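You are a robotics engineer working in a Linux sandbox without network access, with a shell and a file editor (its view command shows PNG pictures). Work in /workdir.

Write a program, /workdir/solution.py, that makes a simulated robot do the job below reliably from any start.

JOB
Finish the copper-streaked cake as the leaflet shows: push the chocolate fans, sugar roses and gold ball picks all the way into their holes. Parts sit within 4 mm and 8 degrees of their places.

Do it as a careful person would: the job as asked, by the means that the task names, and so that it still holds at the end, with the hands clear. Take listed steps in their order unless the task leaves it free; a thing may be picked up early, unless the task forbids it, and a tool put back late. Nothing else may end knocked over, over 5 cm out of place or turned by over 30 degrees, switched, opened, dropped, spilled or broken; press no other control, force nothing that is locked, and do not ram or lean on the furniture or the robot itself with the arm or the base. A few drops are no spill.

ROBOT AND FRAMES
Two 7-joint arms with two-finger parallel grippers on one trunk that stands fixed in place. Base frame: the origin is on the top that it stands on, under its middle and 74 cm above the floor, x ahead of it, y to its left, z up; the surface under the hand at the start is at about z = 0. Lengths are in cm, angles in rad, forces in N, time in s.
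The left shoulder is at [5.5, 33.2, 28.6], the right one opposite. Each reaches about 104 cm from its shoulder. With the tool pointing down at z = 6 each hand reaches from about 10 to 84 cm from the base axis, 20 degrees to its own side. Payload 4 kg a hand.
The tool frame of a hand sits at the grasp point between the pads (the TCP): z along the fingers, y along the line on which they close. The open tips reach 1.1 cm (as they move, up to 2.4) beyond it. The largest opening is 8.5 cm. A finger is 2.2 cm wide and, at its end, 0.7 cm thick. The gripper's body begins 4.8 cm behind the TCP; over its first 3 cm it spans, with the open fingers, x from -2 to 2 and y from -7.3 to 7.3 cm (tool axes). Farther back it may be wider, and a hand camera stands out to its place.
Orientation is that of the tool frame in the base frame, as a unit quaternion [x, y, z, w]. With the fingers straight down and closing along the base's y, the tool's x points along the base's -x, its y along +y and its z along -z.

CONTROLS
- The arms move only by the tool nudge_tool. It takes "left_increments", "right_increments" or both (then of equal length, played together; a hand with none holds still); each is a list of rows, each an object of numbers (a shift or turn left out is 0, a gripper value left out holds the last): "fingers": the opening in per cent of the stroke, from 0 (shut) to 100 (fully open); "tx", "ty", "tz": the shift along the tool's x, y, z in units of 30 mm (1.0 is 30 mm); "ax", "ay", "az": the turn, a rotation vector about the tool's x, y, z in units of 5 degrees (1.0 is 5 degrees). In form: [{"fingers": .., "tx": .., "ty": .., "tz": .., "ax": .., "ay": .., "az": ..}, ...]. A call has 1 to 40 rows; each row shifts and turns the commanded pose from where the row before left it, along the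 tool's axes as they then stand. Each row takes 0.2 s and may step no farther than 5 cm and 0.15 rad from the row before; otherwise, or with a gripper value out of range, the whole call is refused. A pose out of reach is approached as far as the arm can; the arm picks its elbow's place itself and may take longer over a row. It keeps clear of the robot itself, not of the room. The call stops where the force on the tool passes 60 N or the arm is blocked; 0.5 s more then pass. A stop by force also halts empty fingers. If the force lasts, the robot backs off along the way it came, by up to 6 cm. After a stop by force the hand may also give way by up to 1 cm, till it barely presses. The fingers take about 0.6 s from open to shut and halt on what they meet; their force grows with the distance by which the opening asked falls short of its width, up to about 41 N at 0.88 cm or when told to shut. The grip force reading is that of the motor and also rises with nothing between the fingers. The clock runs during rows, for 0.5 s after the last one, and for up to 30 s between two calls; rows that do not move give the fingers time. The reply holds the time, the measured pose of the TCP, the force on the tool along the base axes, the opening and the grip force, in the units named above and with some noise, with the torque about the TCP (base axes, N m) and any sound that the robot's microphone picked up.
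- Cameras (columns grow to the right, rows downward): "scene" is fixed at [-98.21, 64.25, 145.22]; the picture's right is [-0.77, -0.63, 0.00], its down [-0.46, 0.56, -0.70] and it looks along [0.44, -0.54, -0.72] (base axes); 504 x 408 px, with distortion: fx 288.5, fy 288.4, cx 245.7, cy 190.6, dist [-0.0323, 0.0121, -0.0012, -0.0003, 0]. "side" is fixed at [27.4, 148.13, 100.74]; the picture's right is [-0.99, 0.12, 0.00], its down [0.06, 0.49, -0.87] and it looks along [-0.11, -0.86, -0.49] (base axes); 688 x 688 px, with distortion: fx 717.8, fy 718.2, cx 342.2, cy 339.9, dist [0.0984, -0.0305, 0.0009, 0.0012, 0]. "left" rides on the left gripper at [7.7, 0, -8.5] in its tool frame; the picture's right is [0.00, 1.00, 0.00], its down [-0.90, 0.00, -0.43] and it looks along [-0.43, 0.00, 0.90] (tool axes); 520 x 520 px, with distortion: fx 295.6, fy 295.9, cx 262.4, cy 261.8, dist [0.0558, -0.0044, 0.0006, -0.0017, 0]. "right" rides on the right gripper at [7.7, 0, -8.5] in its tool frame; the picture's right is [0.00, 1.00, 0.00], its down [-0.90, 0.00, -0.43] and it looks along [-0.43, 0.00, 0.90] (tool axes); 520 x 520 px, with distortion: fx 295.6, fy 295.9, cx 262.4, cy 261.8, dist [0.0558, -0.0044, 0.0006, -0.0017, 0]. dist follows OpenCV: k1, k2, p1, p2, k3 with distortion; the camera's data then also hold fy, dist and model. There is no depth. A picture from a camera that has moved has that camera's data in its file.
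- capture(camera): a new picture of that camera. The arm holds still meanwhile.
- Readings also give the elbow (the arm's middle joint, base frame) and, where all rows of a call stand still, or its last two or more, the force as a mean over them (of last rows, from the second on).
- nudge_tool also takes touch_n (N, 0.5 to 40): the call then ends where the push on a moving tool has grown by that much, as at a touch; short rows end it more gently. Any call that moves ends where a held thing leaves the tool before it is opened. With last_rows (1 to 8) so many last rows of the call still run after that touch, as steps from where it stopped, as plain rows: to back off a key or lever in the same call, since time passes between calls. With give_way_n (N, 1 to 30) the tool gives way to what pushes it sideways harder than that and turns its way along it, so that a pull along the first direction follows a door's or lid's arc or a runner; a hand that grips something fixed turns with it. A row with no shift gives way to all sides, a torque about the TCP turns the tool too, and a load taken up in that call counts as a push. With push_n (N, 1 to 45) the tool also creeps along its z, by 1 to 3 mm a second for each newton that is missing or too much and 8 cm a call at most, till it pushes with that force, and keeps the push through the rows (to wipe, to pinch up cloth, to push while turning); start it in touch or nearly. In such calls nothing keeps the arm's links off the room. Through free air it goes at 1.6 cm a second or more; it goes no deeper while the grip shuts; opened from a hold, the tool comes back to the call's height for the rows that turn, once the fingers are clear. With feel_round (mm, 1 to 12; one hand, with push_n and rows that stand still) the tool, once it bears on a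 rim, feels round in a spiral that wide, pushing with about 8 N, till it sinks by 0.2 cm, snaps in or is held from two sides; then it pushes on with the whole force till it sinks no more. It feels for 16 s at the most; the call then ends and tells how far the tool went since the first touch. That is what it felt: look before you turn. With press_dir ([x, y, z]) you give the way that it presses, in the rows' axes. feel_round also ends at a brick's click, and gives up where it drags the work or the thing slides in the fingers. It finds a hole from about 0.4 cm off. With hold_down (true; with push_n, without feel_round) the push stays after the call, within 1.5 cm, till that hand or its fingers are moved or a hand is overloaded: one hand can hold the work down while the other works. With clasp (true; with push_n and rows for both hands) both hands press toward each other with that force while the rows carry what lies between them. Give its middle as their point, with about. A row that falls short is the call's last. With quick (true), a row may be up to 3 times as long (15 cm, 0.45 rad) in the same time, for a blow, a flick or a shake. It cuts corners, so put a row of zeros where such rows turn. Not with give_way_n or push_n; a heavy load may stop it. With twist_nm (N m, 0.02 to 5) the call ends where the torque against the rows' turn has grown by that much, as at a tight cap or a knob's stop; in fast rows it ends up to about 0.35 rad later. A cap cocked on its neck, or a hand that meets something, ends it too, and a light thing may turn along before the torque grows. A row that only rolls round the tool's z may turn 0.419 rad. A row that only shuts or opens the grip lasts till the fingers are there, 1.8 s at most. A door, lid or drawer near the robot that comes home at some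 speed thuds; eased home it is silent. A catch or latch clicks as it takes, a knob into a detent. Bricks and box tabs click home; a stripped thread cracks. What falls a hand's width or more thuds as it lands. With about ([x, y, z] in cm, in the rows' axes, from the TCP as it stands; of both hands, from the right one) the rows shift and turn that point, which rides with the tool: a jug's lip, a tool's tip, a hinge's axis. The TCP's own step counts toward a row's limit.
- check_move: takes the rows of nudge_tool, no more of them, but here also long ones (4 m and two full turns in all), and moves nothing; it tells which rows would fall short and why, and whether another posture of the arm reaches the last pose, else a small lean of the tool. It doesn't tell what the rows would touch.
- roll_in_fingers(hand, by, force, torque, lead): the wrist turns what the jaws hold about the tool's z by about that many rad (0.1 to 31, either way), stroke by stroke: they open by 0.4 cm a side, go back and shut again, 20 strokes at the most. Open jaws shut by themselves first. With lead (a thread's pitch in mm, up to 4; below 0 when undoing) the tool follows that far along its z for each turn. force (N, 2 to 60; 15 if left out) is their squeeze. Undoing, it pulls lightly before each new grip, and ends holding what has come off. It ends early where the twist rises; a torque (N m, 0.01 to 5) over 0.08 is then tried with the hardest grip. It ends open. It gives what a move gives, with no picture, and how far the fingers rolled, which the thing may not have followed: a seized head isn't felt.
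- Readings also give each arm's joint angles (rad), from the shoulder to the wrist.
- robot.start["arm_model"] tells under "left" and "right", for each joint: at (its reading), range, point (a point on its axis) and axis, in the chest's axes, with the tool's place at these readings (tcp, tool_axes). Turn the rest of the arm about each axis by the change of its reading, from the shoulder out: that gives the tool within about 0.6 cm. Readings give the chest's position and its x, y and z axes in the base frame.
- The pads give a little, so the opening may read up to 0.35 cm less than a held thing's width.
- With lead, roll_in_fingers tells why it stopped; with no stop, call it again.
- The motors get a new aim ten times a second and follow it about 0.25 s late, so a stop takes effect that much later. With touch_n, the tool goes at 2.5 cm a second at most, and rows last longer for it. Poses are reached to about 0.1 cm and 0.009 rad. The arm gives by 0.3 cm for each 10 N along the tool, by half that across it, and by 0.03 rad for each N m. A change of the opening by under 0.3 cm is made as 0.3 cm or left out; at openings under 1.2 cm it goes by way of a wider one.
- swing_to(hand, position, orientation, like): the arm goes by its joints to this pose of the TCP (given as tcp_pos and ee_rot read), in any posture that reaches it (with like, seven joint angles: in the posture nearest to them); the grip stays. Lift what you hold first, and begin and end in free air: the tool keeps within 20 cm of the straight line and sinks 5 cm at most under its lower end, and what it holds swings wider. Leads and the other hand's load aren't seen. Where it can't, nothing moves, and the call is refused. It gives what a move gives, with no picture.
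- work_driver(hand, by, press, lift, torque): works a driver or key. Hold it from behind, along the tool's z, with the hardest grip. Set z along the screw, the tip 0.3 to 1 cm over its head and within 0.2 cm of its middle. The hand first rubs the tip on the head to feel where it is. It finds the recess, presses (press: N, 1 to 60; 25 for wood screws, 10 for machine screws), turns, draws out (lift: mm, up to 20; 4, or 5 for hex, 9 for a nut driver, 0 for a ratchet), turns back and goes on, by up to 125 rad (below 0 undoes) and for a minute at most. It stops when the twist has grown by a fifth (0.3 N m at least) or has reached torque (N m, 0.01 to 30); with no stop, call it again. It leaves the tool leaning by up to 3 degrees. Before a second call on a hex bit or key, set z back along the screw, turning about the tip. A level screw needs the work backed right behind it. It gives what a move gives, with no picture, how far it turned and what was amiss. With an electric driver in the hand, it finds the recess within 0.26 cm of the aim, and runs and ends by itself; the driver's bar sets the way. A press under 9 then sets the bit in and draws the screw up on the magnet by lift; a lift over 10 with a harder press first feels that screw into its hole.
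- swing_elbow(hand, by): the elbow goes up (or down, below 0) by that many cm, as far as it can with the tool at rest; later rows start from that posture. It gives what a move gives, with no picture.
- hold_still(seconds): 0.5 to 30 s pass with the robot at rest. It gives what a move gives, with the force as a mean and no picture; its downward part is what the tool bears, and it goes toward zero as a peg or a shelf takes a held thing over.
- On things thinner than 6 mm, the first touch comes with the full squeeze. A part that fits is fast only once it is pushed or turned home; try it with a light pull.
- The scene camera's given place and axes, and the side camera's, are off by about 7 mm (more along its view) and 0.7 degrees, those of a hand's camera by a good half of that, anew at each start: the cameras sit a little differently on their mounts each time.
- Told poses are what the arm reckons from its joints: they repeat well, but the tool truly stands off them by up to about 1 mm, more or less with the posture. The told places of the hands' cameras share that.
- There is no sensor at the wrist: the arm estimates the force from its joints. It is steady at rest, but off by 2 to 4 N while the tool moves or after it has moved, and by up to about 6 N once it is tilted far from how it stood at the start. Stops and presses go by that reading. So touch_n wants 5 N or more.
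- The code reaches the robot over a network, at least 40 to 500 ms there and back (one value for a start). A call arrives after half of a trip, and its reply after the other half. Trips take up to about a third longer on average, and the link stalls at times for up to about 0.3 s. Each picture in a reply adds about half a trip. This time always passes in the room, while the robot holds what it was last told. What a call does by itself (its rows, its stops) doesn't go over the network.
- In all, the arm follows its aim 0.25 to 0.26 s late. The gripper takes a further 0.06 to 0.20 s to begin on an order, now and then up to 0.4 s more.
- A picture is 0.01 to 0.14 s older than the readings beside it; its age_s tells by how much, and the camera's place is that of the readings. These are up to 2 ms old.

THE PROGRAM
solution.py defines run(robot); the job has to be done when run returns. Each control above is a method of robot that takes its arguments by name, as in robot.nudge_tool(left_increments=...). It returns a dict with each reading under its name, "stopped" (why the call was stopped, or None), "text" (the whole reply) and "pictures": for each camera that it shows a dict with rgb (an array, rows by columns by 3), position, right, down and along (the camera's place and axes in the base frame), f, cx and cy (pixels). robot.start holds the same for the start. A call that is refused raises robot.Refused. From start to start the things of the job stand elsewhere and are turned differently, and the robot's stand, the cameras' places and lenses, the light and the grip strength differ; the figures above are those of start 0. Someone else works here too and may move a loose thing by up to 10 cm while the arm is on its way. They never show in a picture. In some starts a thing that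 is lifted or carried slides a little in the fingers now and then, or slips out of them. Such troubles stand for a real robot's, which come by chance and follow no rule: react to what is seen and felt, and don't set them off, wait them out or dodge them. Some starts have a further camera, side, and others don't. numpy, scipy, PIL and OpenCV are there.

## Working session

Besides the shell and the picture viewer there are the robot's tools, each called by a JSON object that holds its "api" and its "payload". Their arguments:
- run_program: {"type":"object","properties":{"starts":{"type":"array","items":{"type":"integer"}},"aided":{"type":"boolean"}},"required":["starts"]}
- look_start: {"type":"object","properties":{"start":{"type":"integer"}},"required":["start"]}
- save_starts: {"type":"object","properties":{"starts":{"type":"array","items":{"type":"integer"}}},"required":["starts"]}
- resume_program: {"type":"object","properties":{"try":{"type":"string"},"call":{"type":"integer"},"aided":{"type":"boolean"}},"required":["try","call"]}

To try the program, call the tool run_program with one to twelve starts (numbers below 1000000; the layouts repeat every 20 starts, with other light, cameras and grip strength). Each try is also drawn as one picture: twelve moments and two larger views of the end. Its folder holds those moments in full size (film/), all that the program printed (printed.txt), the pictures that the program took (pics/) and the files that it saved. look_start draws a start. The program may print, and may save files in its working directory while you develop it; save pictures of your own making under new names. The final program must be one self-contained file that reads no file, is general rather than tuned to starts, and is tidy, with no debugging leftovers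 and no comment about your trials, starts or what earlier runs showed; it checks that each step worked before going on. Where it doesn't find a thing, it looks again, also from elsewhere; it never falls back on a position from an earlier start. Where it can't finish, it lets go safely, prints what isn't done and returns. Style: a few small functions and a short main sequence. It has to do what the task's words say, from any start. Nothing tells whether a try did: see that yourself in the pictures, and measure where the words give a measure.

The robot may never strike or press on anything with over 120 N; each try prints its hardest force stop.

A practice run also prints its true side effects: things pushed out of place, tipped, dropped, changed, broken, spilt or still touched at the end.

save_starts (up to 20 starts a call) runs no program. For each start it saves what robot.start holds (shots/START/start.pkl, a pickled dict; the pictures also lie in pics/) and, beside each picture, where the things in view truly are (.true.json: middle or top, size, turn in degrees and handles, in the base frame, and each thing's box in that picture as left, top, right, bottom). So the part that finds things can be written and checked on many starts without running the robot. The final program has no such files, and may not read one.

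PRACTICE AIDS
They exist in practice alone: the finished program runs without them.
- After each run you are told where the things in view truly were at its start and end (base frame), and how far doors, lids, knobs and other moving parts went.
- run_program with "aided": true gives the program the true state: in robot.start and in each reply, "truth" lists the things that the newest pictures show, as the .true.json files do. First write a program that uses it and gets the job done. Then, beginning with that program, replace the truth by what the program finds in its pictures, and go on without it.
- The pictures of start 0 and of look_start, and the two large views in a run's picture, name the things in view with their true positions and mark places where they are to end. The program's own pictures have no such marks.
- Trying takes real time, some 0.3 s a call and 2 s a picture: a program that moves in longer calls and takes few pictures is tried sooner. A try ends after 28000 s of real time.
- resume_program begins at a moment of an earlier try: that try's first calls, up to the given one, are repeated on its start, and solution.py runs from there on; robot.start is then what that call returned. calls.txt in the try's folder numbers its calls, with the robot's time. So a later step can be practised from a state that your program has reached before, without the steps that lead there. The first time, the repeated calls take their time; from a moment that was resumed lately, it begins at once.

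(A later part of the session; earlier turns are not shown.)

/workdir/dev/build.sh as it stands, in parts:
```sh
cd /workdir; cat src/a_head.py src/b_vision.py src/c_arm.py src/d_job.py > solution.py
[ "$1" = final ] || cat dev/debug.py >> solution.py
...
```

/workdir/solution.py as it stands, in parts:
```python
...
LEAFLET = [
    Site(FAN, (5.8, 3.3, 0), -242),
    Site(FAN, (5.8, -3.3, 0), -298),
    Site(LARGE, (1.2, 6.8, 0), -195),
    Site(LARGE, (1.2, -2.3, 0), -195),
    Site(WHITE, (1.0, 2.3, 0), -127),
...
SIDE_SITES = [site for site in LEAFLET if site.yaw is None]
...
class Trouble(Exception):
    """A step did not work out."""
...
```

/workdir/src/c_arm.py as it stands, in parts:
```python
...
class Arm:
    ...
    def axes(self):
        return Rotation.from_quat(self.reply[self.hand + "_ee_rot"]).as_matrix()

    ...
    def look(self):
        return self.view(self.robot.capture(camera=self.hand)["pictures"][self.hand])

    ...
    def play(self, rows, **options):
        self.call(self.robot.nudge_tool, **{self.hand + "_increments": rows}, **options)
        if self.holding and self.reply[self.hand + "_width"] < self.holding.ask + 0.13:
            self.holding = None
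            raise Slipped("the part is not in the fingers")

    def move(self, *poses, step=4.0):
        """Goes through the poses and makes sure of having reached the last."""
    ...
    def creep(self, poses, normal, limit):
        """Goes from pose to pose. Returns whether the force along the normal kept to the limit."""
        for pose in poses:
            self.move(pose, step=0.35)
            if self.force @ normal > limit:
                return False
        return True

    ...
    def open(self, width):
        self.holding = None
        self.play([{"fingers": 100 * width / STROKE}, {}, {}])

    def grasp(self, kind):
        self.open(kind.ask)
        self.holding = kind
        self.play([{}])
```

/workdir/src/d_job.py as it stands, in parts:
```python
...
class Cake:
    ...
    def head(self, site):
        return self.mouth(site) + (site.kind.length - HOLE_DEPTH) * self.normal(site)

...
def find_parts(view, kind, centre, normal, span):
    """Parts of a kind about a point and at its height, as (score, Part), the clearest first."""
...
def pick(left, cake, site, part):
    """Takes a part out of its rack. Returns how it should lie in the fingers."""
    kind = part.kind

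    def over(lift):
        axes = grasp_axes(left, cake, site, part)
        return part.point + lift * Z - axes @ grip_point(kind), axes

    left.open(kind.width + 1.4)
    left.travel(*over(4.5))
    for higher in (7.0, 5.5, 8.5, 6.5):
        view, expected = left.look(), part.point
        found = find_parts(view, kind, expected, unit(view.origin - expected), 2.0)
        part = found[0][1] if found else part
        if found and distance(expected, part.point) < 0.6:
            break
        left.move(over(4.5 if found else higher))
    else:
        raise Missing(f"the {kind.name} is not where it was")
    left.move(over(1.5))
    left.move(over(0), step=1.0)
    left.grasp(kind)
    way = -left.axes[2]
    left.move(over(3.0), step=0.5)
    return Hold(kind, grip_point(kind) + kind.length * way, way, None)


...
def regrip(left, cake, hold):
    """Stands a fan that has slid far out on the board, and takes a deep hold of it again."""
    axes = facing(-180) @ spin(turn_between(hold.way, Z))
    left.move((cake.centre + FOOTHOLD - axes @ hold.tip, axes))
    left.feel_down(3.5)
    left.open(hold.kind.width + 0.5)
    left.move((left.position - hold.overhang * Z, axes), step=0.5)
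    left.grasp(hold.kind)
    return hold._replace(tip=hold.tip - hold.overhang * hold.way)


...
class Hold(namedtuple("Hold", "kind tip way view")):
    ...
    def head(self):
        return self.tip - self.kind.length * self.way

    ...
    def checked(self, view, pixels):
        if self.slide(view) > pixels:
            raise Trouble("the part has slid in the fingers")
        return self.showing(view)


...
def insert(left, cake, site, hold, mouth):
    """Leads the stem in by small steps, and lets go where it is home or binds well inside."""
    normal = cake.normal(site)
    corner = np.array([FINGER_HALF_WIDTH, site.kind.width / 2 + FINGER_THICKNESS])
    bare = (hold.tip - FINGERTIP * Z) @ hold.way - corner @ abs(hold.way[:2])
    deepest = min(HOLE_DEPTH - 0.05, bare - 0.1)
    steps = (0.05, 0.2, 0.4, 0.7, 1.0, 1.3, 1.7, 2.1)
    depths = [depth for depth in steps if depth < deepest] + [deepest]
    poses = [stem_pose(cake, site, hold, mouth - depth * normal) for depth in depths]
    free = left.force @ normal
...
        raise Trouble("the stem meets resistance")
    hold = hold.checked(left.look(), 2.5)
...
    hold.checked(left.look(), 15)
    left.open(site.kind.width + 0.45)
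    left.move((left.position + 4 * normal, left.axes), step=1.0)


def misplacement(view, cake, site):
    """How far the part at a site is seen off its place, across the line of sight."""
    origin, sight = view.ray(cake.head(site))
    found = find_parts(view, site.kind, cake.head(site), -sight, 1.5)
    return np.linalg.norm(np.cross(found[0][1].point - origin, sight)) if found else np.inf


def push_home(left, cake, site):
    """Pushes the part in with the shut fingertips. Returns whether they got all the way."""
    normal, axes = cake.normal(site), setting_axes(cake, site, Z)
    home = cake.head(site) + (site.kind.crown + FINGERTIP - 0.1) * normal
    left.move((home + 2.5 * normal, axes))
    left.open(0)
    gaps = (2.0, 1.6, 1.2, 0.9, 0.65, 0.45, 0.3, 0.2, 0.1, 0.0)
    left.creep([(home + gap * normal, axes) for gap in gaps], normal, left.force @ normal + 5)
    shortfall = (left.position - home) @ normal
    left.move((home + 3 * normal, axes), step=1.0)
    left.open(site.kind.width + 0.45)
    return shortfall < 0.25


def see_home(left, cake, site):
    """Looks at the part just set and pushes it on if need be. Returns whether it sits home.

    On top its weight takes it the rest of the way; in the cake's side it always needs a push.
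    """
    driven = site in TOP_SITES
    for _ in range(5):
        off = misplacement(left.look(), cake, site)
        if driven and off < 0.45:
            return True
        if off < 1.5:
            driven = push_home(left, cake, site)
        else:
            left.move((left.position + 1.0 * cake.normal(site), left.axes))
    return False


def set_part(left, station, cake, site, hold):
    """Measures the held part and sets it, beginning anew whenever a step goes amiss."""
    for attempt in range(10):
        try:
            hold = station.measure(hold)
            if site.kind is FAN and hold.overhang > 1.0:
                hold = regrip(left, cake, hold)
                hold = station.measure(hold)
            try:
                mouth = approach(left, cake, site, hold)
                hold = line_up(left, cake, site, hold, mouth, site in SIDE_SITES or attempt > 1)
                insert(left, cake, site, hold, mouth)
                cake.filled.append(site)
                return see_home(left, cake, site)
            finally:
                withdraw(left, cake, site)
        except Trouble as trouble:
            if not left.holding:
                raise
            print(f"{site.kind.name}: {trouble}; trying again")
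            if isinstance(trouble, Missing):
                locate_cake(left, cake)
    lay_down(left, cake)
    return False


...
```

View /tmp/a.png

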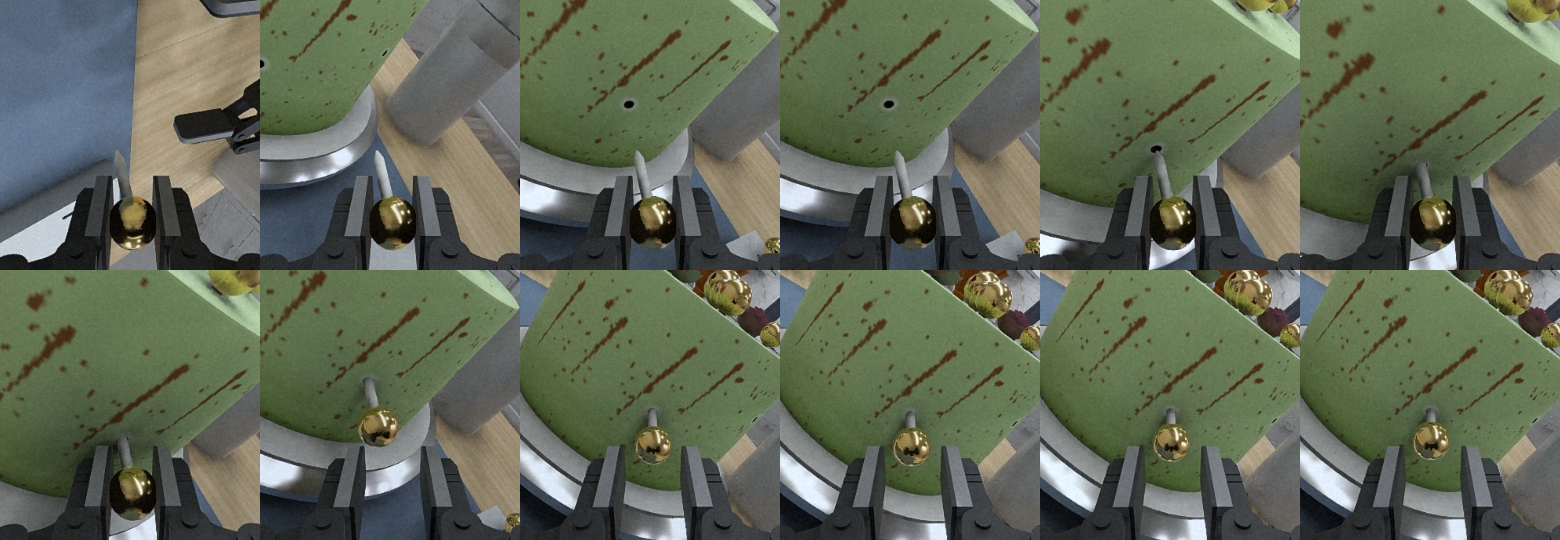

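```bash
cd /workdir; cp -r src /tmp/src_v5; python - <<'E'
def edit(p,pairs):
    s=open(p).read()
    for a,b in pairs:
        assert s.count(a)==1,a
        s=s.replace(a,b)
    open(p,'w').write(s)
edit('src/c_arm.py',[('''    def grasp(self, kind):
        self.open(kind.ask)
        self.holding = kind
        self.play([{}])
''','''    def take(self, kind):
        """Grips a part and draws it gently straight up."""
        self.open(kind.ask)
        self.holding = kind
        self.play([{}])
        self.move((self.position + 3 * Z, self.axes), step=0.5)
''')])
edit('src/d_job.py',[
('''    left.grasp(kind)
    way = -left.axes[2]
    left.move(over(3.0), step=0.5)
''','''    left.take(kind)
    way = -left.axes[2]
'''),
('left.grasp(hold.kind)','left.take(hold.kind)'),
('hold.overhang > 1.0','hold.overhang > 1.6'),
('''    if not left.creep(poses[:4], normal, free + 3.5):
        raise Trouble("the stem meets resistance")
    hold = hold.checked(left.look(), 2.5)
    left.creep(poses[4:], normal, free + 4.5)
    hold.checked(left.look(), 15)
''','''    for stage in (poses[:3], poses[3:4]):
        if not left.creep(stage, normal, free + 3.5):
            raise Trouble("the stem meets resistance")
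        entered = hold.checked(left.look(), 2.5)
    left.creep(poses[4:], normal, free + 4.5)
    entered.checked(left.look(), 15)
'''),
('''    left.move((home + 2.5 * normal, axes))
    left.open(0)
    gaps = (2.0, 1.6, 1.2, 0.9, 0.65, 0.45, 0.3, 0.2, 0.1, 0.0)
    left.creep([(home + gap * normal, axes) for gap in gaps], normal, left.force @ normal + 5)
''','''    back = normal - 0.3 * Z * (site in SIDE_SITES)  # a rising push lifts a stem that droops
    left.move((home + 2.5 * back, axes))
    left.open(0)
    gaps = (2.0, 1.7, 1.4, 1.15, 0.9, 0.65, 0.45, 0.3, 0.2, 0.1, 0.0)
    left.creep([(home + gap * back, axes) for gap in gaps], normal, left.force @ normal + 5)
'''),
('        if off < 1.5:\n','        if off < np.inf:\n'),
('found = find_parts(view, site.kind, cake.head(site), -sight, 1.5)','found = find_parts(view, site.kind, cake.head(site), -sight, 1.9)'),
])
E
sh dev/build.sh
# test build: only the side balls, let go after a short depth
cat >> solution.py <<'E'
_fill2=fill
def fill(left,station,cake,site,stock):
    return _fill2(left,station,cake,site,stock) if site in SIDE_SITES else True
_ins=insert
def insert(left,cake,site,hold,mouth):
    g=globals();g['HOLE_DEPTH']=0.9 if site is LEAFLET[10] else 1.25
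    try:_ins(left,cake,site,hold,mouth)
    finally:g['HOLE_DEPTH']=2.6
E
```

```text
1130 solution.py
```

{"api": "run_program", "payload": {"starts": [306,305], "aided": true}}

```text
start 306: the program ran to its end; ended at 293 s after 193 calls; force stops 0; side effects: none; picture: runs/025_start306/film.png
truly, at the start (base frame, cm): copper-streaked cake middle [29.2, 30.0, 10.4], turned -90.0 degrees; copper chocolate fan middle [24.1, 7.0, 5.3], turned -90.0 degrees; copper chocolate fan middle [24.1, -2.0, 5.3], turned -90.0 degrees; large gold ball pick middle [23.9, 65.1, 4.3], turned -90.0 degrees; large gold ball pick middle [24.0, 58.1, 4.3], turned -90.0 degrees; white sugar rose middle [18.4, 9.5, 3.9], turned -90.0 degrees; pink sugar rose middle [18.6, 2.6, 3.9], turned -90.0 degrees; pink sugar rose middle [18.6, -4.4, 3.9], turned -90.0 degrees; small gold ball pick middle [23.9, 51.0, 3.7], turned -90.0 degrees; small gold ball pick middle [18.5, 49.1, 3.7], turned -90.0 degrees; small gold ball pick middle [18.5, 54.9, 3.7], turned -90.0 degrees; small gold ball pick middle [18.5, 60.7, 3.7], turned -90.0 degrees; small gold ball pick middle [18.5, 66.5, 3.7], turned -90.0 degrees; cake topper leaflet middle [60.1, -7.7, 13.3], turned -89.0 degrees; low turntable platter middle [29.2, 30.0, 3.7], turned to -0.0 degrees (shut 0.0, open 360.0); cake topper board middle [31.7, 30.0, 1.7], turned -90.0 degrees
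truly, at the end (base frame, cm): copper-streaked cake middle [29.2, 30.0, 10.4], turned -89.0 degrees; copper chocolate fan middle [24.1, 7.0, 5.3], turned -90.0 degrees; copper chocolate fan middle [24.1, -2.0, 5.3], turned -90.0 degrees; large gold ball pick middle [24.0, 65.1, 4.3], turned -90.0 degrees; large gold ball pick middle [24.0, 58.1, 4.3], turned -90.0 degrees; white sugar rose middle [18.4, 9.5, 3.9], turned -90.0 degrees; pink sugar rose middle [18.6, 2.6, 3.9], turned -90.0 degrees; pink sugar rose middle [18.6, -4.4, 3.9], turned -90.0 degrees; small gold ball pick middle [23.9, 51.0, 3.7], turned -90.0 degrees; small gold ball pick middle [18.5, 49.1, 3.7], turned -90.0 degrees; small gold ball pick middle [18.5, 54.9, 3.7], turned -90.0 degrees; small gold ball pick middle [20.3, 25.7, 12.2], turned -62.0 degrees; small gold ball pick middle [19.9, 33.5, 9.8], turned -109.0 degrees; low turntable platter middle [29.2, 30.0, 3.7], turned to 1.1 degrees (shut 0.0, open 360.0); cake topper board middle [31.7, 30.0, 1.7], turned -90.0 degrees; cake topper leaflet middle [60.1, -7.7, 13.3], turned -89.0 degrees
truly, parts that move: low turntable platter turns from 0 (shut) to 360 (open) degrees: -0 at the start, -78.4 to 1.1 on the way, 1.1 at the end
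[#10 t130] small ball pick: the stem meets resistance; trying again

start 305: the program ran to its end; ended at 308 s after 178 calls; force stops 0; side effects: none; picture: runs/025_start305/film.png
truly, at the start (base frame, cm): copper-streaked cake middle [29.2, 30.0, 10.4], turned -90.0 degrees; copper chocolate fan middle [24.1, 7.0, 5.3], turned -90.0 degrees; copper chocolate fan middle [24.1, -2.0, 5.3], turned -90.0 degrees; large gold ball pick middle [23.9, 65.1, 4.3], turned -90.0 degrees; large gold ball pick middle [24.0, 58.1, 4.3], turned -90.0 degrees; white sugar rose middle [18.4, 9.5, 3.9], turned -90.0 degrees; pink sugar rose middle [18.6, 2.6, 3.9], turned -90.0 degrees; pink sugar rose middle [18.6, -4.4, 3.9], turned -90.0 degrees; small gold ball pick middle [23.9, 51.0, 3.7], turned -90.0 degrees; small gold ball pick middle [18.5, 49.1, 3.7], turned -90.0 degrees; small gold ball pick middle [18.5, 54.9, 3.7], turned -90.0 degrees; small gold ball pick middle [18.5, 60.7, 3.7], turned -90.0 degrees; small gold ball pick middle [18.5, 66.5, 3.7], turned -90.0 degrees; cake topper leaflet middle [60.2, -7.4, 13.3], turned -91.0 degrees; low turntable platter middle [29.2, 30.0, 3.7], turned to -0.0 degrees (shut 0.0, open 360.0); cake topper board middle [31.7, 30.0, 1.7], turned -90.0 degrees
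truly, at the end (base frame, cm): copper-streaked cake middle [29.2, 30.0, 10.4], turned -89.0 degrees; copper chocolate fan middle [24.1, 7.0, 5.3], turned -90.0 degrees; copper chocolate fan middle [24.1, -2.0, 5.3], turned -90.0 degrees; large gold ball pick middle [24.0, 65.1, 4.3], turned -90.0 degrees; large gold ball pick middle [24.0, 58.1, 4.3], turned -90.0 degrees; white sugar rose middle [18.4, 9.5, 3.9], turned -90.0 degrees; pink sugar rose middle [18.6, 2.6, 3.9], turned -90.0 degrees; pink sugar rose middle [18.6, -4.4, 3.9], turned -90.0 degrees; small gold ball pick middle [23.9, 51.0, 3.7], turned -90.0 degrees; small gold ball pick middle [18.5, 49.1, 3.7], turned -90.0 degrees; small gold ball pick middle [18.5, 54.9, 3.7], turned -90.0 degrees; small gold ball pick middle [20.2, 25.7, 12.2], turned -61.0 degrees; small gold ball pick middle [19.9, 33.5, 9.8], turned -107.0 degrees; low turntable platter middle [29.2, 30.0, 3.7], turned to 1.0 degrees (shut 0.0, open 360.0); cake topper board middle [31.7, 30.0, 1.7], turned -90.0 degrees; cake topper leaflet middle [60.2, -7.4, 13.3], turned -91.0 degrees
truly, parts that move: low turntable platter turns from 0 (shut) to 360 (open) degrees: -0 at the start, -77.3 to 1 on the way, 1 at the end
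```

```bash
cd /workdir; for d in runs/025*; do grep -v ^stock $d/trace.txt | sed -n '/^#10/,$p' | grep -v ^cake | sed 's/UNTWIST.*None//; s/.*yaw//' | cut -c1-620; done
```

```text
 -77.1 <0.8> FOLLOW [ 0.02 -0.05 -0.08] tilt [0.7 0.3] <0.0> <2.6> <2.5> FOLLOW [-0.19 -0.11 -0.09] tilt [ 1.7 -3.1] <0.0> <0.1> 5.7 4.9 4.9 <0.1> 5.1 <0.2> 4.8 <0.1> off 1.08 [30.9, 41.2, 9.6] 98 5.6 6.1 6.0 9.0 11.2 PUSH False off 0.56 [30.9, 40.7, 9.7] 94 5.7 4.7 4.3 4.3 5.8 8.5 6.8 6.5 5.7 5.9 5.3 PUSH True off 0.11 [30.7, 39.8, 9.8] 92 
 -76.4 <0.6> <0.6> <0.2> 3.8 3.0 3.1 <0.1> 2.5 <0.1> 3.6 4.0 <0.1> off 0.88 [22.4, 38.8, 12.1] 95 5.2 4.8 4.5 4.3 7.2 6.7 5.5 7.3 5.3 4.0 5.0 PUSH True off 0.10 [23.1, 37.8, 12.2] 92 
 -78.1 <20.0> FOLLOW [ 0.08  0.06 -0.09] tilt [-0.9  1.3] <0.0> <0.0> 7.0 small ball pick: the stem meets resistance; trying again
 -77.8 <2.2> FOLLOW [ 0.08  0.02 -0.38] tilt [-0.2  1.2] <0.0> <0.3> 0.4 2.7 1.4 <0.1> 0.3 <0.1> -1.2 <0.2> off 1.07 [31.1, 41.2, 9.6] 96 -1.3 -0.8 2.6 1.2 2.2 2.6 2.1 0.1 0.9 -0.2 1.8 PUSH True off 0.07 [30.8, 39.7, 9.8] 92 
 -77.8 <0.4> <0.4> <0.2> -1.0 -0.1 -0.8 <0.1> -1.6 <0.0> -0.5 0.1 <0.1> off 0.93 [22.5, 38.9, 12.1] 96 -0.7 -1.1 -1.3 -1.6 3.2 PUSH False off 0.63 [22.7, 38.7, 12.1] 94 -2.1 -1.3 -0.7 -0.3 1.5 0.8 0.7 1.5 1.6 1.4 1.5 PUSH True off 0.07 [23.3, 37.9, 12.2] 92 
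```

```bash
cd /workdir && ls && cat dev/build.sh && ls src && wc -l src/* && ls runs
```

```text
dev
pics
runs
shots
solution.py
src
start0
cd /workdir; cat src/a_head.py src/b_vision.py src/c_arm.py src/d_job.py > solution.py
[ "$1" = final ] || cat dev/debug.py >> solution.py
python -c "import ast;ast.parse(open('solution.py').read())"; wc -l solution.py
a_head.py
b_vision.py
c_arm.py
d_job.py
  147 src/a_head.py
  223 src/b_vision.py
  125 src/c_arm.py
  562 src/d_job.py
 1057 total
003_start0
004_start0
005_start0
006_start0
007_start0
008_start1
009_start2
009_start3
009_start4
009_start5
009_start6
009_start7
010_start8
011_start0
012_start10
012_start11
012_start7
012_start9
013_start10
014_start10
014_start12
015_start12
016_start12
016_start13
016_start14
016_start15
016_start16
016_start17
017_start14
017_start16
017_start17
018_start14
019_start14
019_start16
019_start17
020_start18
020_start19
020_start20
020_start22
020_start24
020_start27
020_start29
020_start31
021_start101
021_start102
021_start103
021_start105
021_start119
021_start124
022_start206
022_start207
022_start208
022_start209
022_start210
022_start211
022_start212
022_start213
022_start214
022_start215
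022_start216
022_start217
023_start207
023_start214
024_start300
024_start301
024_start302
024_start303
024_start304
024_start305
024_start306
024_start307
024_start308
024_start309
024_start310
024_start311
025_start305
025_start306
```

```bash
cd /workdir && cat src/a_head.py src/b_vision.py
```

```text
"""Decorate the cake as its leaflet shows.

The left hand does the work and finds things with its own camera. The right hand's camera
measures how each part's stem lies in the fingers. Lengths are in cm, angles in degrees.
"""
from collections import namedtuple
from contextlib import suppress
from copy import copy
from itertools import cycle

import cv2
import numpy as np
from scipy import ndimage
from scipy.optimize import least_squares
from scipy.spatial.transform import Rotation

X, Y, Z = np.eye(3)

# ---------------------------------------------------------------- the job, as on the leaflet

# width: across the fingers; ask: the opening that holds it without harm; length: from the
# gripped point to the stem's end; crown: from that point to the top; inset: of that point
# behind the fingertips; stem: half the size of the stem along the tool's x and y.
Kind = namedtuple("Kind", "name colour width ask length crown inset stem")
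FAN = Kind("chocolate fan", "copper", 0.4, 0.0, 6.4, 1.4, 2.3, (0.75, 0.2))
LARGE = Kind("large ball pick", "gold", 3.2, 2.75, 4.3, 1.6, 0.8, (0.25, 0.25))
SMALL = Kind("small ball pick", "gold", 2.0, 1.58, 3.7, 1.0, 0.65, (0.25, 0.25))
PINK = Kind("pink rose", "pink", 3.3, 2.8, 4.3, 0.8, 1.0, (0.25, 0.25))
WHITE = Kind("white rose", "white", 3.3, 2.8, 4.3, 0.8, 1.0, (0.25, 0.25))
BALLS = (LARGE, SMALL)

# hole: from the middle of the cake's top, with the fans toward x; yaw: of the hand, such that
# the fingers pass between the parts set before (None for the holes in the cake's side).
Site = namedtuple("Site", "kind hole yaw")
LEAFLET = [
    Site(FAN, (5.8, 3.3, 0), -242),
    Site(FAN, (5.8, -3.3, 0), -298),
    Site(LARGE, (1.2, 6.8, 0), -195),
    Site(LARGE, (1.2, -2.3, 0), -195),
    Site(WHITE, (1.0, 2.3, 0), -127),
    Site(PINK, (-3.8, 5.8, 0), -187),
    Site(PINK, (0.6, -6.9, 0), -127),
    Site(SMALL, (-3.8, 0.8, 0), -125),
    Site(SMALL, (-4.0, -5.4, 0), -190),
    Site(SMALL, (-7.4, 2.6, 0), -168),
    Site(SMALL, (-9.47, 3.83, -6.7), None),
    Site(SMALL, (-9.34, -4.16, -4.3), None),
]
TOP_SITES = [site for site in LEAFLET if site.yaw is not None]
SIDE_SITES = [site for site in LEAFLET if site.yaw is None]

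CAKE_WIDTH = 20.0
CAKE_HEIGHT = 16.5  # of its top over the table: a first guess, then measured
HOLE_DEPTH = 2.6
FAN_CORNER = 0.6  # height of a fan's corners over its gripped point
RIM_RADIUS, RIM_DROP = 13.3, 12.4  # the turntable's rim, from the middle of the cake's top
RACK_FLOOR = -15.15  # height of the stems' ends in the racks, from the cake's top

# Free spots over the bare board, from the middle of the cake's top.
STATION = (9.0, -34.0, -8.5)  # where a held part is measured
FOOTHOLD = (10.0, -21.0, -13.5)  # below which a fan is stood for a new grip
LAY_BY = (10.0, 27.0, -11.7)  # below which a part that cannot be set is left

# ---------------------------------------------------------------- the robot

FINGERTIP = 2.4  # beyond the TCP, at small openings
FINGER_HALF_WIDTH, FINGER_THICKNESS = 1.1, 0.58
FINGER_CORNER = np.array([1.1, 0.0, 2.07])  # the rounded tips' end, seen by the hand's camera
STROKE = 8.5
ROW_KEYS = ("tx", "ty", "tz", "ax", "ay", "az")
LENS = np.array([7.68, 0.0, -8.45])  # a hand camera's place in its tool frame
TRAVEL_HEIGHT = 29.5  # clears the decorated cake below and the shelf above
UPRIGHT_REACH = np.array([14.5, 27.0])  # of the left hand, with its upper arm standing upright
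RIGHT_ASIDE = np.array([36.0, -16.0, TRAVEL_HEIGHT])  # out of the left hand's way
STATION_LEAN = 25.0  # of a stem toward the right camera, so that the fingers do not hide it
SIDE_AZIMUTH, RIM_AZIMUTH = 104.0, 43.0  # where the left hand can work at the side and the rim


class Trouble(Exception):
    """A step did not work out."""


class Slipped(Trouble):
    """The part has left the fingers."""


class Missing(Trouble):
    """Something is not where it was expected."""


class Lacking(Trouble):
    """A search of the whole table has not turned up the part."""


# ---------------------------------------------------------------- geometry

def unit(vector):
    return vector / np.linalg.norm(vector)


def distance(one, other):
    return np.linalg.norm(one - other)


def wrap(angle):
    return (angle + 180) % 360 - 180


def azimuth(vector):
    return np.degrees(np.arctan2(vector[1], vector[0]))


def spin(vector):
    """The rotation matrix of a rotation vector given in degrees."""
    return Rotation.from_rotvec(vector, degrees=True).as_matrix()


def turn_between(start, end):
    """The shortest rotation vector that takes one direction to another."""
    axis = np.cross(start, end)
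    sine = np.linalg.norm(axis)
    return axis * np.degrees(np.arctan2(sine, start @ end)) / max(sine, 1e-9)


def facing(yaw, pitch=0.0, roll=0.0):
    """Tool axes with the fingers down; pitch leans the wrist toward the camera's side."""
    lean = Rotation.from_euler("ZYX", [yaw, -pitch, roll], degrees=True)
    return lean.as_matrix() @ np.diag([-1.0, 1.0, -1.0])


def plane_axes(normal):
    """Two unit vectors across a normal, as rows; x and y for a level plane."""
    return spin(turn_between(Z, normal)).T[:2]


def nearest_point(rays):
    """The point nearest to rays given as (origin, direction)."""
    across = [np.eye(3) - np.outer(way, way) for _, way in rays]
    return np.linalg.solve(sum(across), sum(a @ origin for a, (origin, _) in zip(across, rays)))


def viewpoint(target, axes, standoff, off_axis=11.0):
    """The pose from which a hand's camera has the target in sight, clear of the fingers."""
    sight = axes @ spin(-off_axis * Y) @ Z
    return target - standoff * sight - axes @ LENS, axes


# ---------------------------------------------------------------- pictures

class View:
    """A hand camera's picture. The mount (shift, turn) corrects the camera's told pose."""

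    def __init__(self, picture, mount=np.zeros(6), gains=1.0):
        self.picture = picture
        self.gains = gains
        told = np.array([picture["right"], picture["down"], picture["along"]]).T
        self.origin = picture["position"] + told @ mount[:3]
        self.axes = told @ spin(mount[3:])

    def seen_from(self, arm):
        """The same view in the frame of that arm's tool."""
        view = copy(self)
        view.origin, view.axes = (self.origin - arm.position) @ arm.axes, arm.axes.T @ self.axes
        return view

    def project(self, points):
        picture = self.picture
        local = (points - self.origin) @ self.axes
        x, y = (local[..., i] / np.maximum(local[..., 2], 1e-3) for i in (0, 1))
        k1, k2, p1, p2, k3 = picture.get("dist", np.zeros(5))
        r2 = np.minimum(x * x + y * y, 3.0)
        bulge = 1 + r2 * (k1 + r2 * (k2 + r2 * k3))
        near_x, near_y = np.clip(x, -2, 2), np.clip(y, -2, 2)
        u = x * bulge + 2 * p1 * near_x * near_y + p2 * (r2 + 2 * near_x ** 2)
        v = y * bulge + 2 * p2 * near_x * near_y + p1 * (r2 + 2 * near_y ** 2)
        return np.stack([picture["f"] * u + picture["cx"],
                         picture.get("fy", picture["f"]) * v + picture["cy"]], axis=-1)

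    def ray(self, point):
        return self.origin, unit(point - self.origin)

    def on_plane(self, point, anchor, normal):
        """The point of a plane which lies on the same line of sight."""
        sight = point - self.origin
        return self.origin + sight * ((anchor - self.origin) @ normal) / (sight @ normal)

    def patch(self, centre, axes, span, step):
        """The picture laid onto a square of a plane: its colours and its points."""
        ticks = np.arange(-round(span / step), round(span / step) + 1) * step
        points = centre + ticks[None, :, None] * axes[0] + ticks[:, None, None] * axes[1]
        pixels = np.clip(self.project(points), -9, 9999).astype(np.float32)
        colours = cv2.remap(self.picture["rgb"].astype(np.float32), pixels, None, cv2.INTER_LINEAR)
        return colours * np.float32(self.gains), points


def white_balance(pictures):
    """Gains that give the blue board its own hue, whatever the light."""
    pixels = np.concatenate([p["rgb"].reshape(-1, 3) for p in pictures]).astype(float)
    board = pixels[(pixels[:, 2] > 1.08 * pixels[:, 0]) & (pixels[:, 1] > 50)]
    if len(board) < 2000:
        return np.ones(3)
    seen = np.median(board, axis=0)
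    return np.array([0.87, 1.0, 1.145]) * seen[1] / seen


def has_colour(colours, name):
    red, green, blue = np.moveaxis(cv2.GaussianBlur(colours, (0, 0), 1.0) + 1, -1, 0)
    red, blue = red / green, blue / green
    return (green > 12) & {
        "cake": (red + blue < 1.81) & (red < 1.02) | (green > 243),  # glare bleaches the icing
        "gold": (blue < 0.66) & (red > 1.04) & (red < 1.55),
        "copper": (blue < 0.8) & (red > 1.45),
        "pink": (blue > 0.9) & (red > 1.35),
        "white": (abs(red - blue) < 0.15) & (abs(red + blue - 2) < 0.15),
    }[name]


def blobs(mask):
    labels, _ = ndimage.label(mask)
    sizes = np.bincount(labels.ravel())
    return [labels == label for label in range(1, len(sizes)) if sizes[label] > 20]


def find_holes(view, centre, normal, span):
    """The middles of the black holes that lie open on a plane of the cake."""
    step = 0.05
    colours, points = view.patch(centre, plane_axes(normal), span + 0.6, step)
    light = colours[..., :2].max(axis=-1)
    smooth = cv2.GaussianBlur(light, (0, 0), 1.5)
    around = cv2.morphologyEx(smooth, cv2.MORPH_CLOSE, np.ones((21, 21)))
    shade = light / np.maximum(around, 20)
    icing = has_colour(colours, "cake")
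    found = []
    for blob in blobs(shade < 0.5):
        if not 0.11 < blob.sum() * step ** 2 < 0.9 or shade[blob].min() > 0.33:
            continue
        gap = ndimage.distance_transform_edt(~blob) * step
        rim, surround = (gap > 0.12) & (gap < 0.2), (gap > 0.35) & (gap < 0.5)
        if np.mean(shade[rim] > 0.65) > 0.95 and icing[surround].mean() > 0.6:
            weight = np.clip(0.75 - shade, 0, 0.5) * (gap < 0.12)
            found.append(np.tensordot(weight, points) / weight.sum())
    return found


def roundness(colours, radius, slack):
    """For each pixel, how well the edges about it follow a circle (its measures in pixels)."""
    smooth = cv2.GaussianBlur(np.log(colours + 20), (0, 0), 0.6 * slack + 0.5)
    down, across = np.gradient(smooth, axis=(0, 1))
    slope = (across + 1j * down) * 10 * slack
    edges = (slope ** 2).sum(axis=-1) / ((abs(slope) ** 2).sum(axis=-1) + 0.5)
    ticks = np.arange(-int(1.4 * radius), int(1.4 * radius) + 1)
    offset = ticks[None, :] + 1j * ticks[:, None]
    ring = np.exp(-((abs(offset) - radius) / slack) ** 2)
    ring = ring * np.exp(2j * np.angle(offset)) / ring.sum()
    return sum(cv2.filter2D(part(edges), -1, part(ring)) for part in (np.real, np.imag))


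def peaks(score, points, centre, span, spacing):
    """The clear peaks of a score about a point, as (score, point), the highest first."""
    tops = (score == ndimage.maximum_filter(score, int(spacing))) & (score > 0.33)
    found = []
    for row, column in np.argwhere(tops & (np.linalg.norm(points - centre, axis=-1) < span)):
        near = np.s_[row - 3:row + 4, column - 3:column + 4]
        weight = np.maximum(score[near] - 0.93 * score[row, column], 0)
        found.append((score[row, column], np.tensordot(weight, points[near]) / weight.sum()))
    return sorted(found, key=lambda peak: -peak[0])


def find_cake(view, height):
    """The cake's top by its outline, as a list of (score, middle)."""
    step, span, centre = 0.15, 30, np.r_[view.origin[:2], height]
    radius = CAKE_WIDTH / 2 / step
    colours, points = view.patch(centre, plane_axes(Z), span + CAKE_WIDTH / 2, step)
    inside = cv2.blur(np.float32(has_colour(colours, "cake")), (int(1.4 * radius) | 1,) * 2)
    score = roundness(colours, radius, 2) * np.clip(inside / 0.6, 0, 1)
    return peaks(score, points, centre, span, 3 * radius)


def find_heads(view, kind, centre, normal, span):
    """Round heads of a kind, as a list of (score, point on the plane)."""
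    step = max(0.05, span / 200)
    radius = (1.5 if kind in (PINK, WHITE) else kind.width / 2) / step
    colours, points = view.patch(centre, plane_axes(normal), span + kind.width, step)
    colour = has_colour(colours, kind.colour).astype(np.float32)
    if kind is WHITE:  # its petals shade each other, so it is darker than the rack
        light = cv2.GaussianBlur(colours[..., 1], (0, 0), 0.15 / step)
        colour *= light < 0.82 * ndimage.maximum_filter(light, int(3.5 * radius))
    inside = cv2.blur(colour, (int(1.4 * radius) | 1,) * 2) / (0.45 if kind in BALLS else 0.8)
    score = roundness(colours, radius, 0.1 * radius) * np.clip(inside, 0, 1)
    if kind is SMALL:
        score *= cv2.blur(colour, (int(3.6 * radius) | 1,) * 2) < 0.36
    return peaks(score, points, centre, span, 3 * radius)


def find_held_ball(view, kind, guess):
    """The middle of a ball between the pads, in the tool frame, at the same x as the guess."""
    step, span = 0.04, 1.0
    radius = kind.width / 2 / step
    axes = plane_axes(unit(view.origin - guess))
    colours, points = view.patch(guess, axes, span + kind.width, step)
    found = peaks(roundness(colours, radius, 2), points, guess, span, 3 * radius)
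    if not found:
        raise Trouble("the ball is not seen in the fingers")
    return view.on_plane(found[0][1], guess, X)


def find_fans(view, centre, span):
    """Upright fans seen from above, as (point on the level plane, azimuth of their top edge)."""
    step = max(0.06, span / 200)
    colours, points = view.patch(centre, plane_axes(Z), span + 4, step)
    copper = has_colour(colours, "copper")
    found = []
    for blob in blobs(ndimage.binary_dilation(copper, iterations=2)):
        cloud = points[blob & copper]
        if len(cloud) * step ** 2 < 0.8:
            continue
        axes = np.linalg.eigh(np.cov(cloud.T))[1][:, ::-1]
        low, high = np.percentile(cloud @ axes, [1, 99], axis=0)
        middle = axes @ (low + high) / 2
        if 4.2 < high[0] - low[0] < 7.5 and distance(middle, centre) < span:
            found.append((middle, azimuth(axes[:, 0])))
    return found


def find_stem(view, guess, way, half_width, span=2.6):
    """A colourless stem before a coloured ground: its end, and a point back on its middle line."""
    step = 0.025
    axes = np.array([unit(np.cross(way, guess - view.origin)), -way])
    colours, points = view.patch(guess, axes, span, step)
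    ground = np.median(colours[:20], axis=(0, 1))
    hue = ground - ground.mean()
    pallor = 1 - cv2.GaussianBlur(colours @ hue, (0, 0), 1.5) / max(ground @ hue, 1)
    band = np.s_[:, len(pallor) // 2 - 20:len(pallor) // 2 + 20]
    shape = max(blobs(pallor > 0.5), key=lambda blob: blob[band].sum(), default=pallor > 0.5)
    first = np.argmax(shape.any(axis=1))
    widths = shape.sum(axis=1) * step / 2
    rows = [row for row in range(first + 10, min(first + 85, len(shape)))
            if 0.5 * half_width < widths[row] < 1.15 * half_width + 0.1]
    if first < 20 or len(rows) < 16:
        raise Trouble("the camera does not make out the stem")
    level = np.median(pallor[rows][shape[rows]])
    cover = np.clip((pallor / level - 0.3) / 0.4, 0, 1)
    cover *= ndimage.binary_dilation(shape, iterations=4)
    line = np.polyfit(rows, cover[rows] @ np.arange(len(cover)) / cover[rows].sum(axis=1), 1)
    end = np.argmax(cover.max(axis=1) > 0.5) - 0.5
    return [points[0, 0] + step * np.array([np.polyval(line, row), row]) @ axes
            for row in (end, end + 60)]


def cross_edges(view):
    """The edges that run across a picture, each with about the same weight."""
    smooth = cv2.GaussianBlur(np.log(view.picture["rgb"].astype(np.float32) + 20), (0, 0), 1.0)
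    edges = np.sqrt(np.minimum(np.linalg.norm(np.gradient(smooth, axis=0), axis=-1), 0.15))
    return edges - cv2.blur(edges, (1, 11))


def picture_shift(before, after, strip):
    """By how many pixels the contents of a strip, given by two corners, have moved up or down."""
    (left, top), (right, bottom) = strip
    reach = 20
    match = cv2.matchTemplate(cross_edges(after)[top - reach:bottom + reach, left:right],
                              cross_edges(before)[top:bottom, left:right],
                              cv2.TM_CCOEFF_NORMED)[:, 0]
    best = np.argmax(match[1:-1]) + 1
    low, peak, high = match[best - 1:best + 2]
    if peak < 0.15 or peak <= max(low, high):
        return reach
    return abs(best - reach + (low - high) / (2 * (low - 2 * peak + high)))
```

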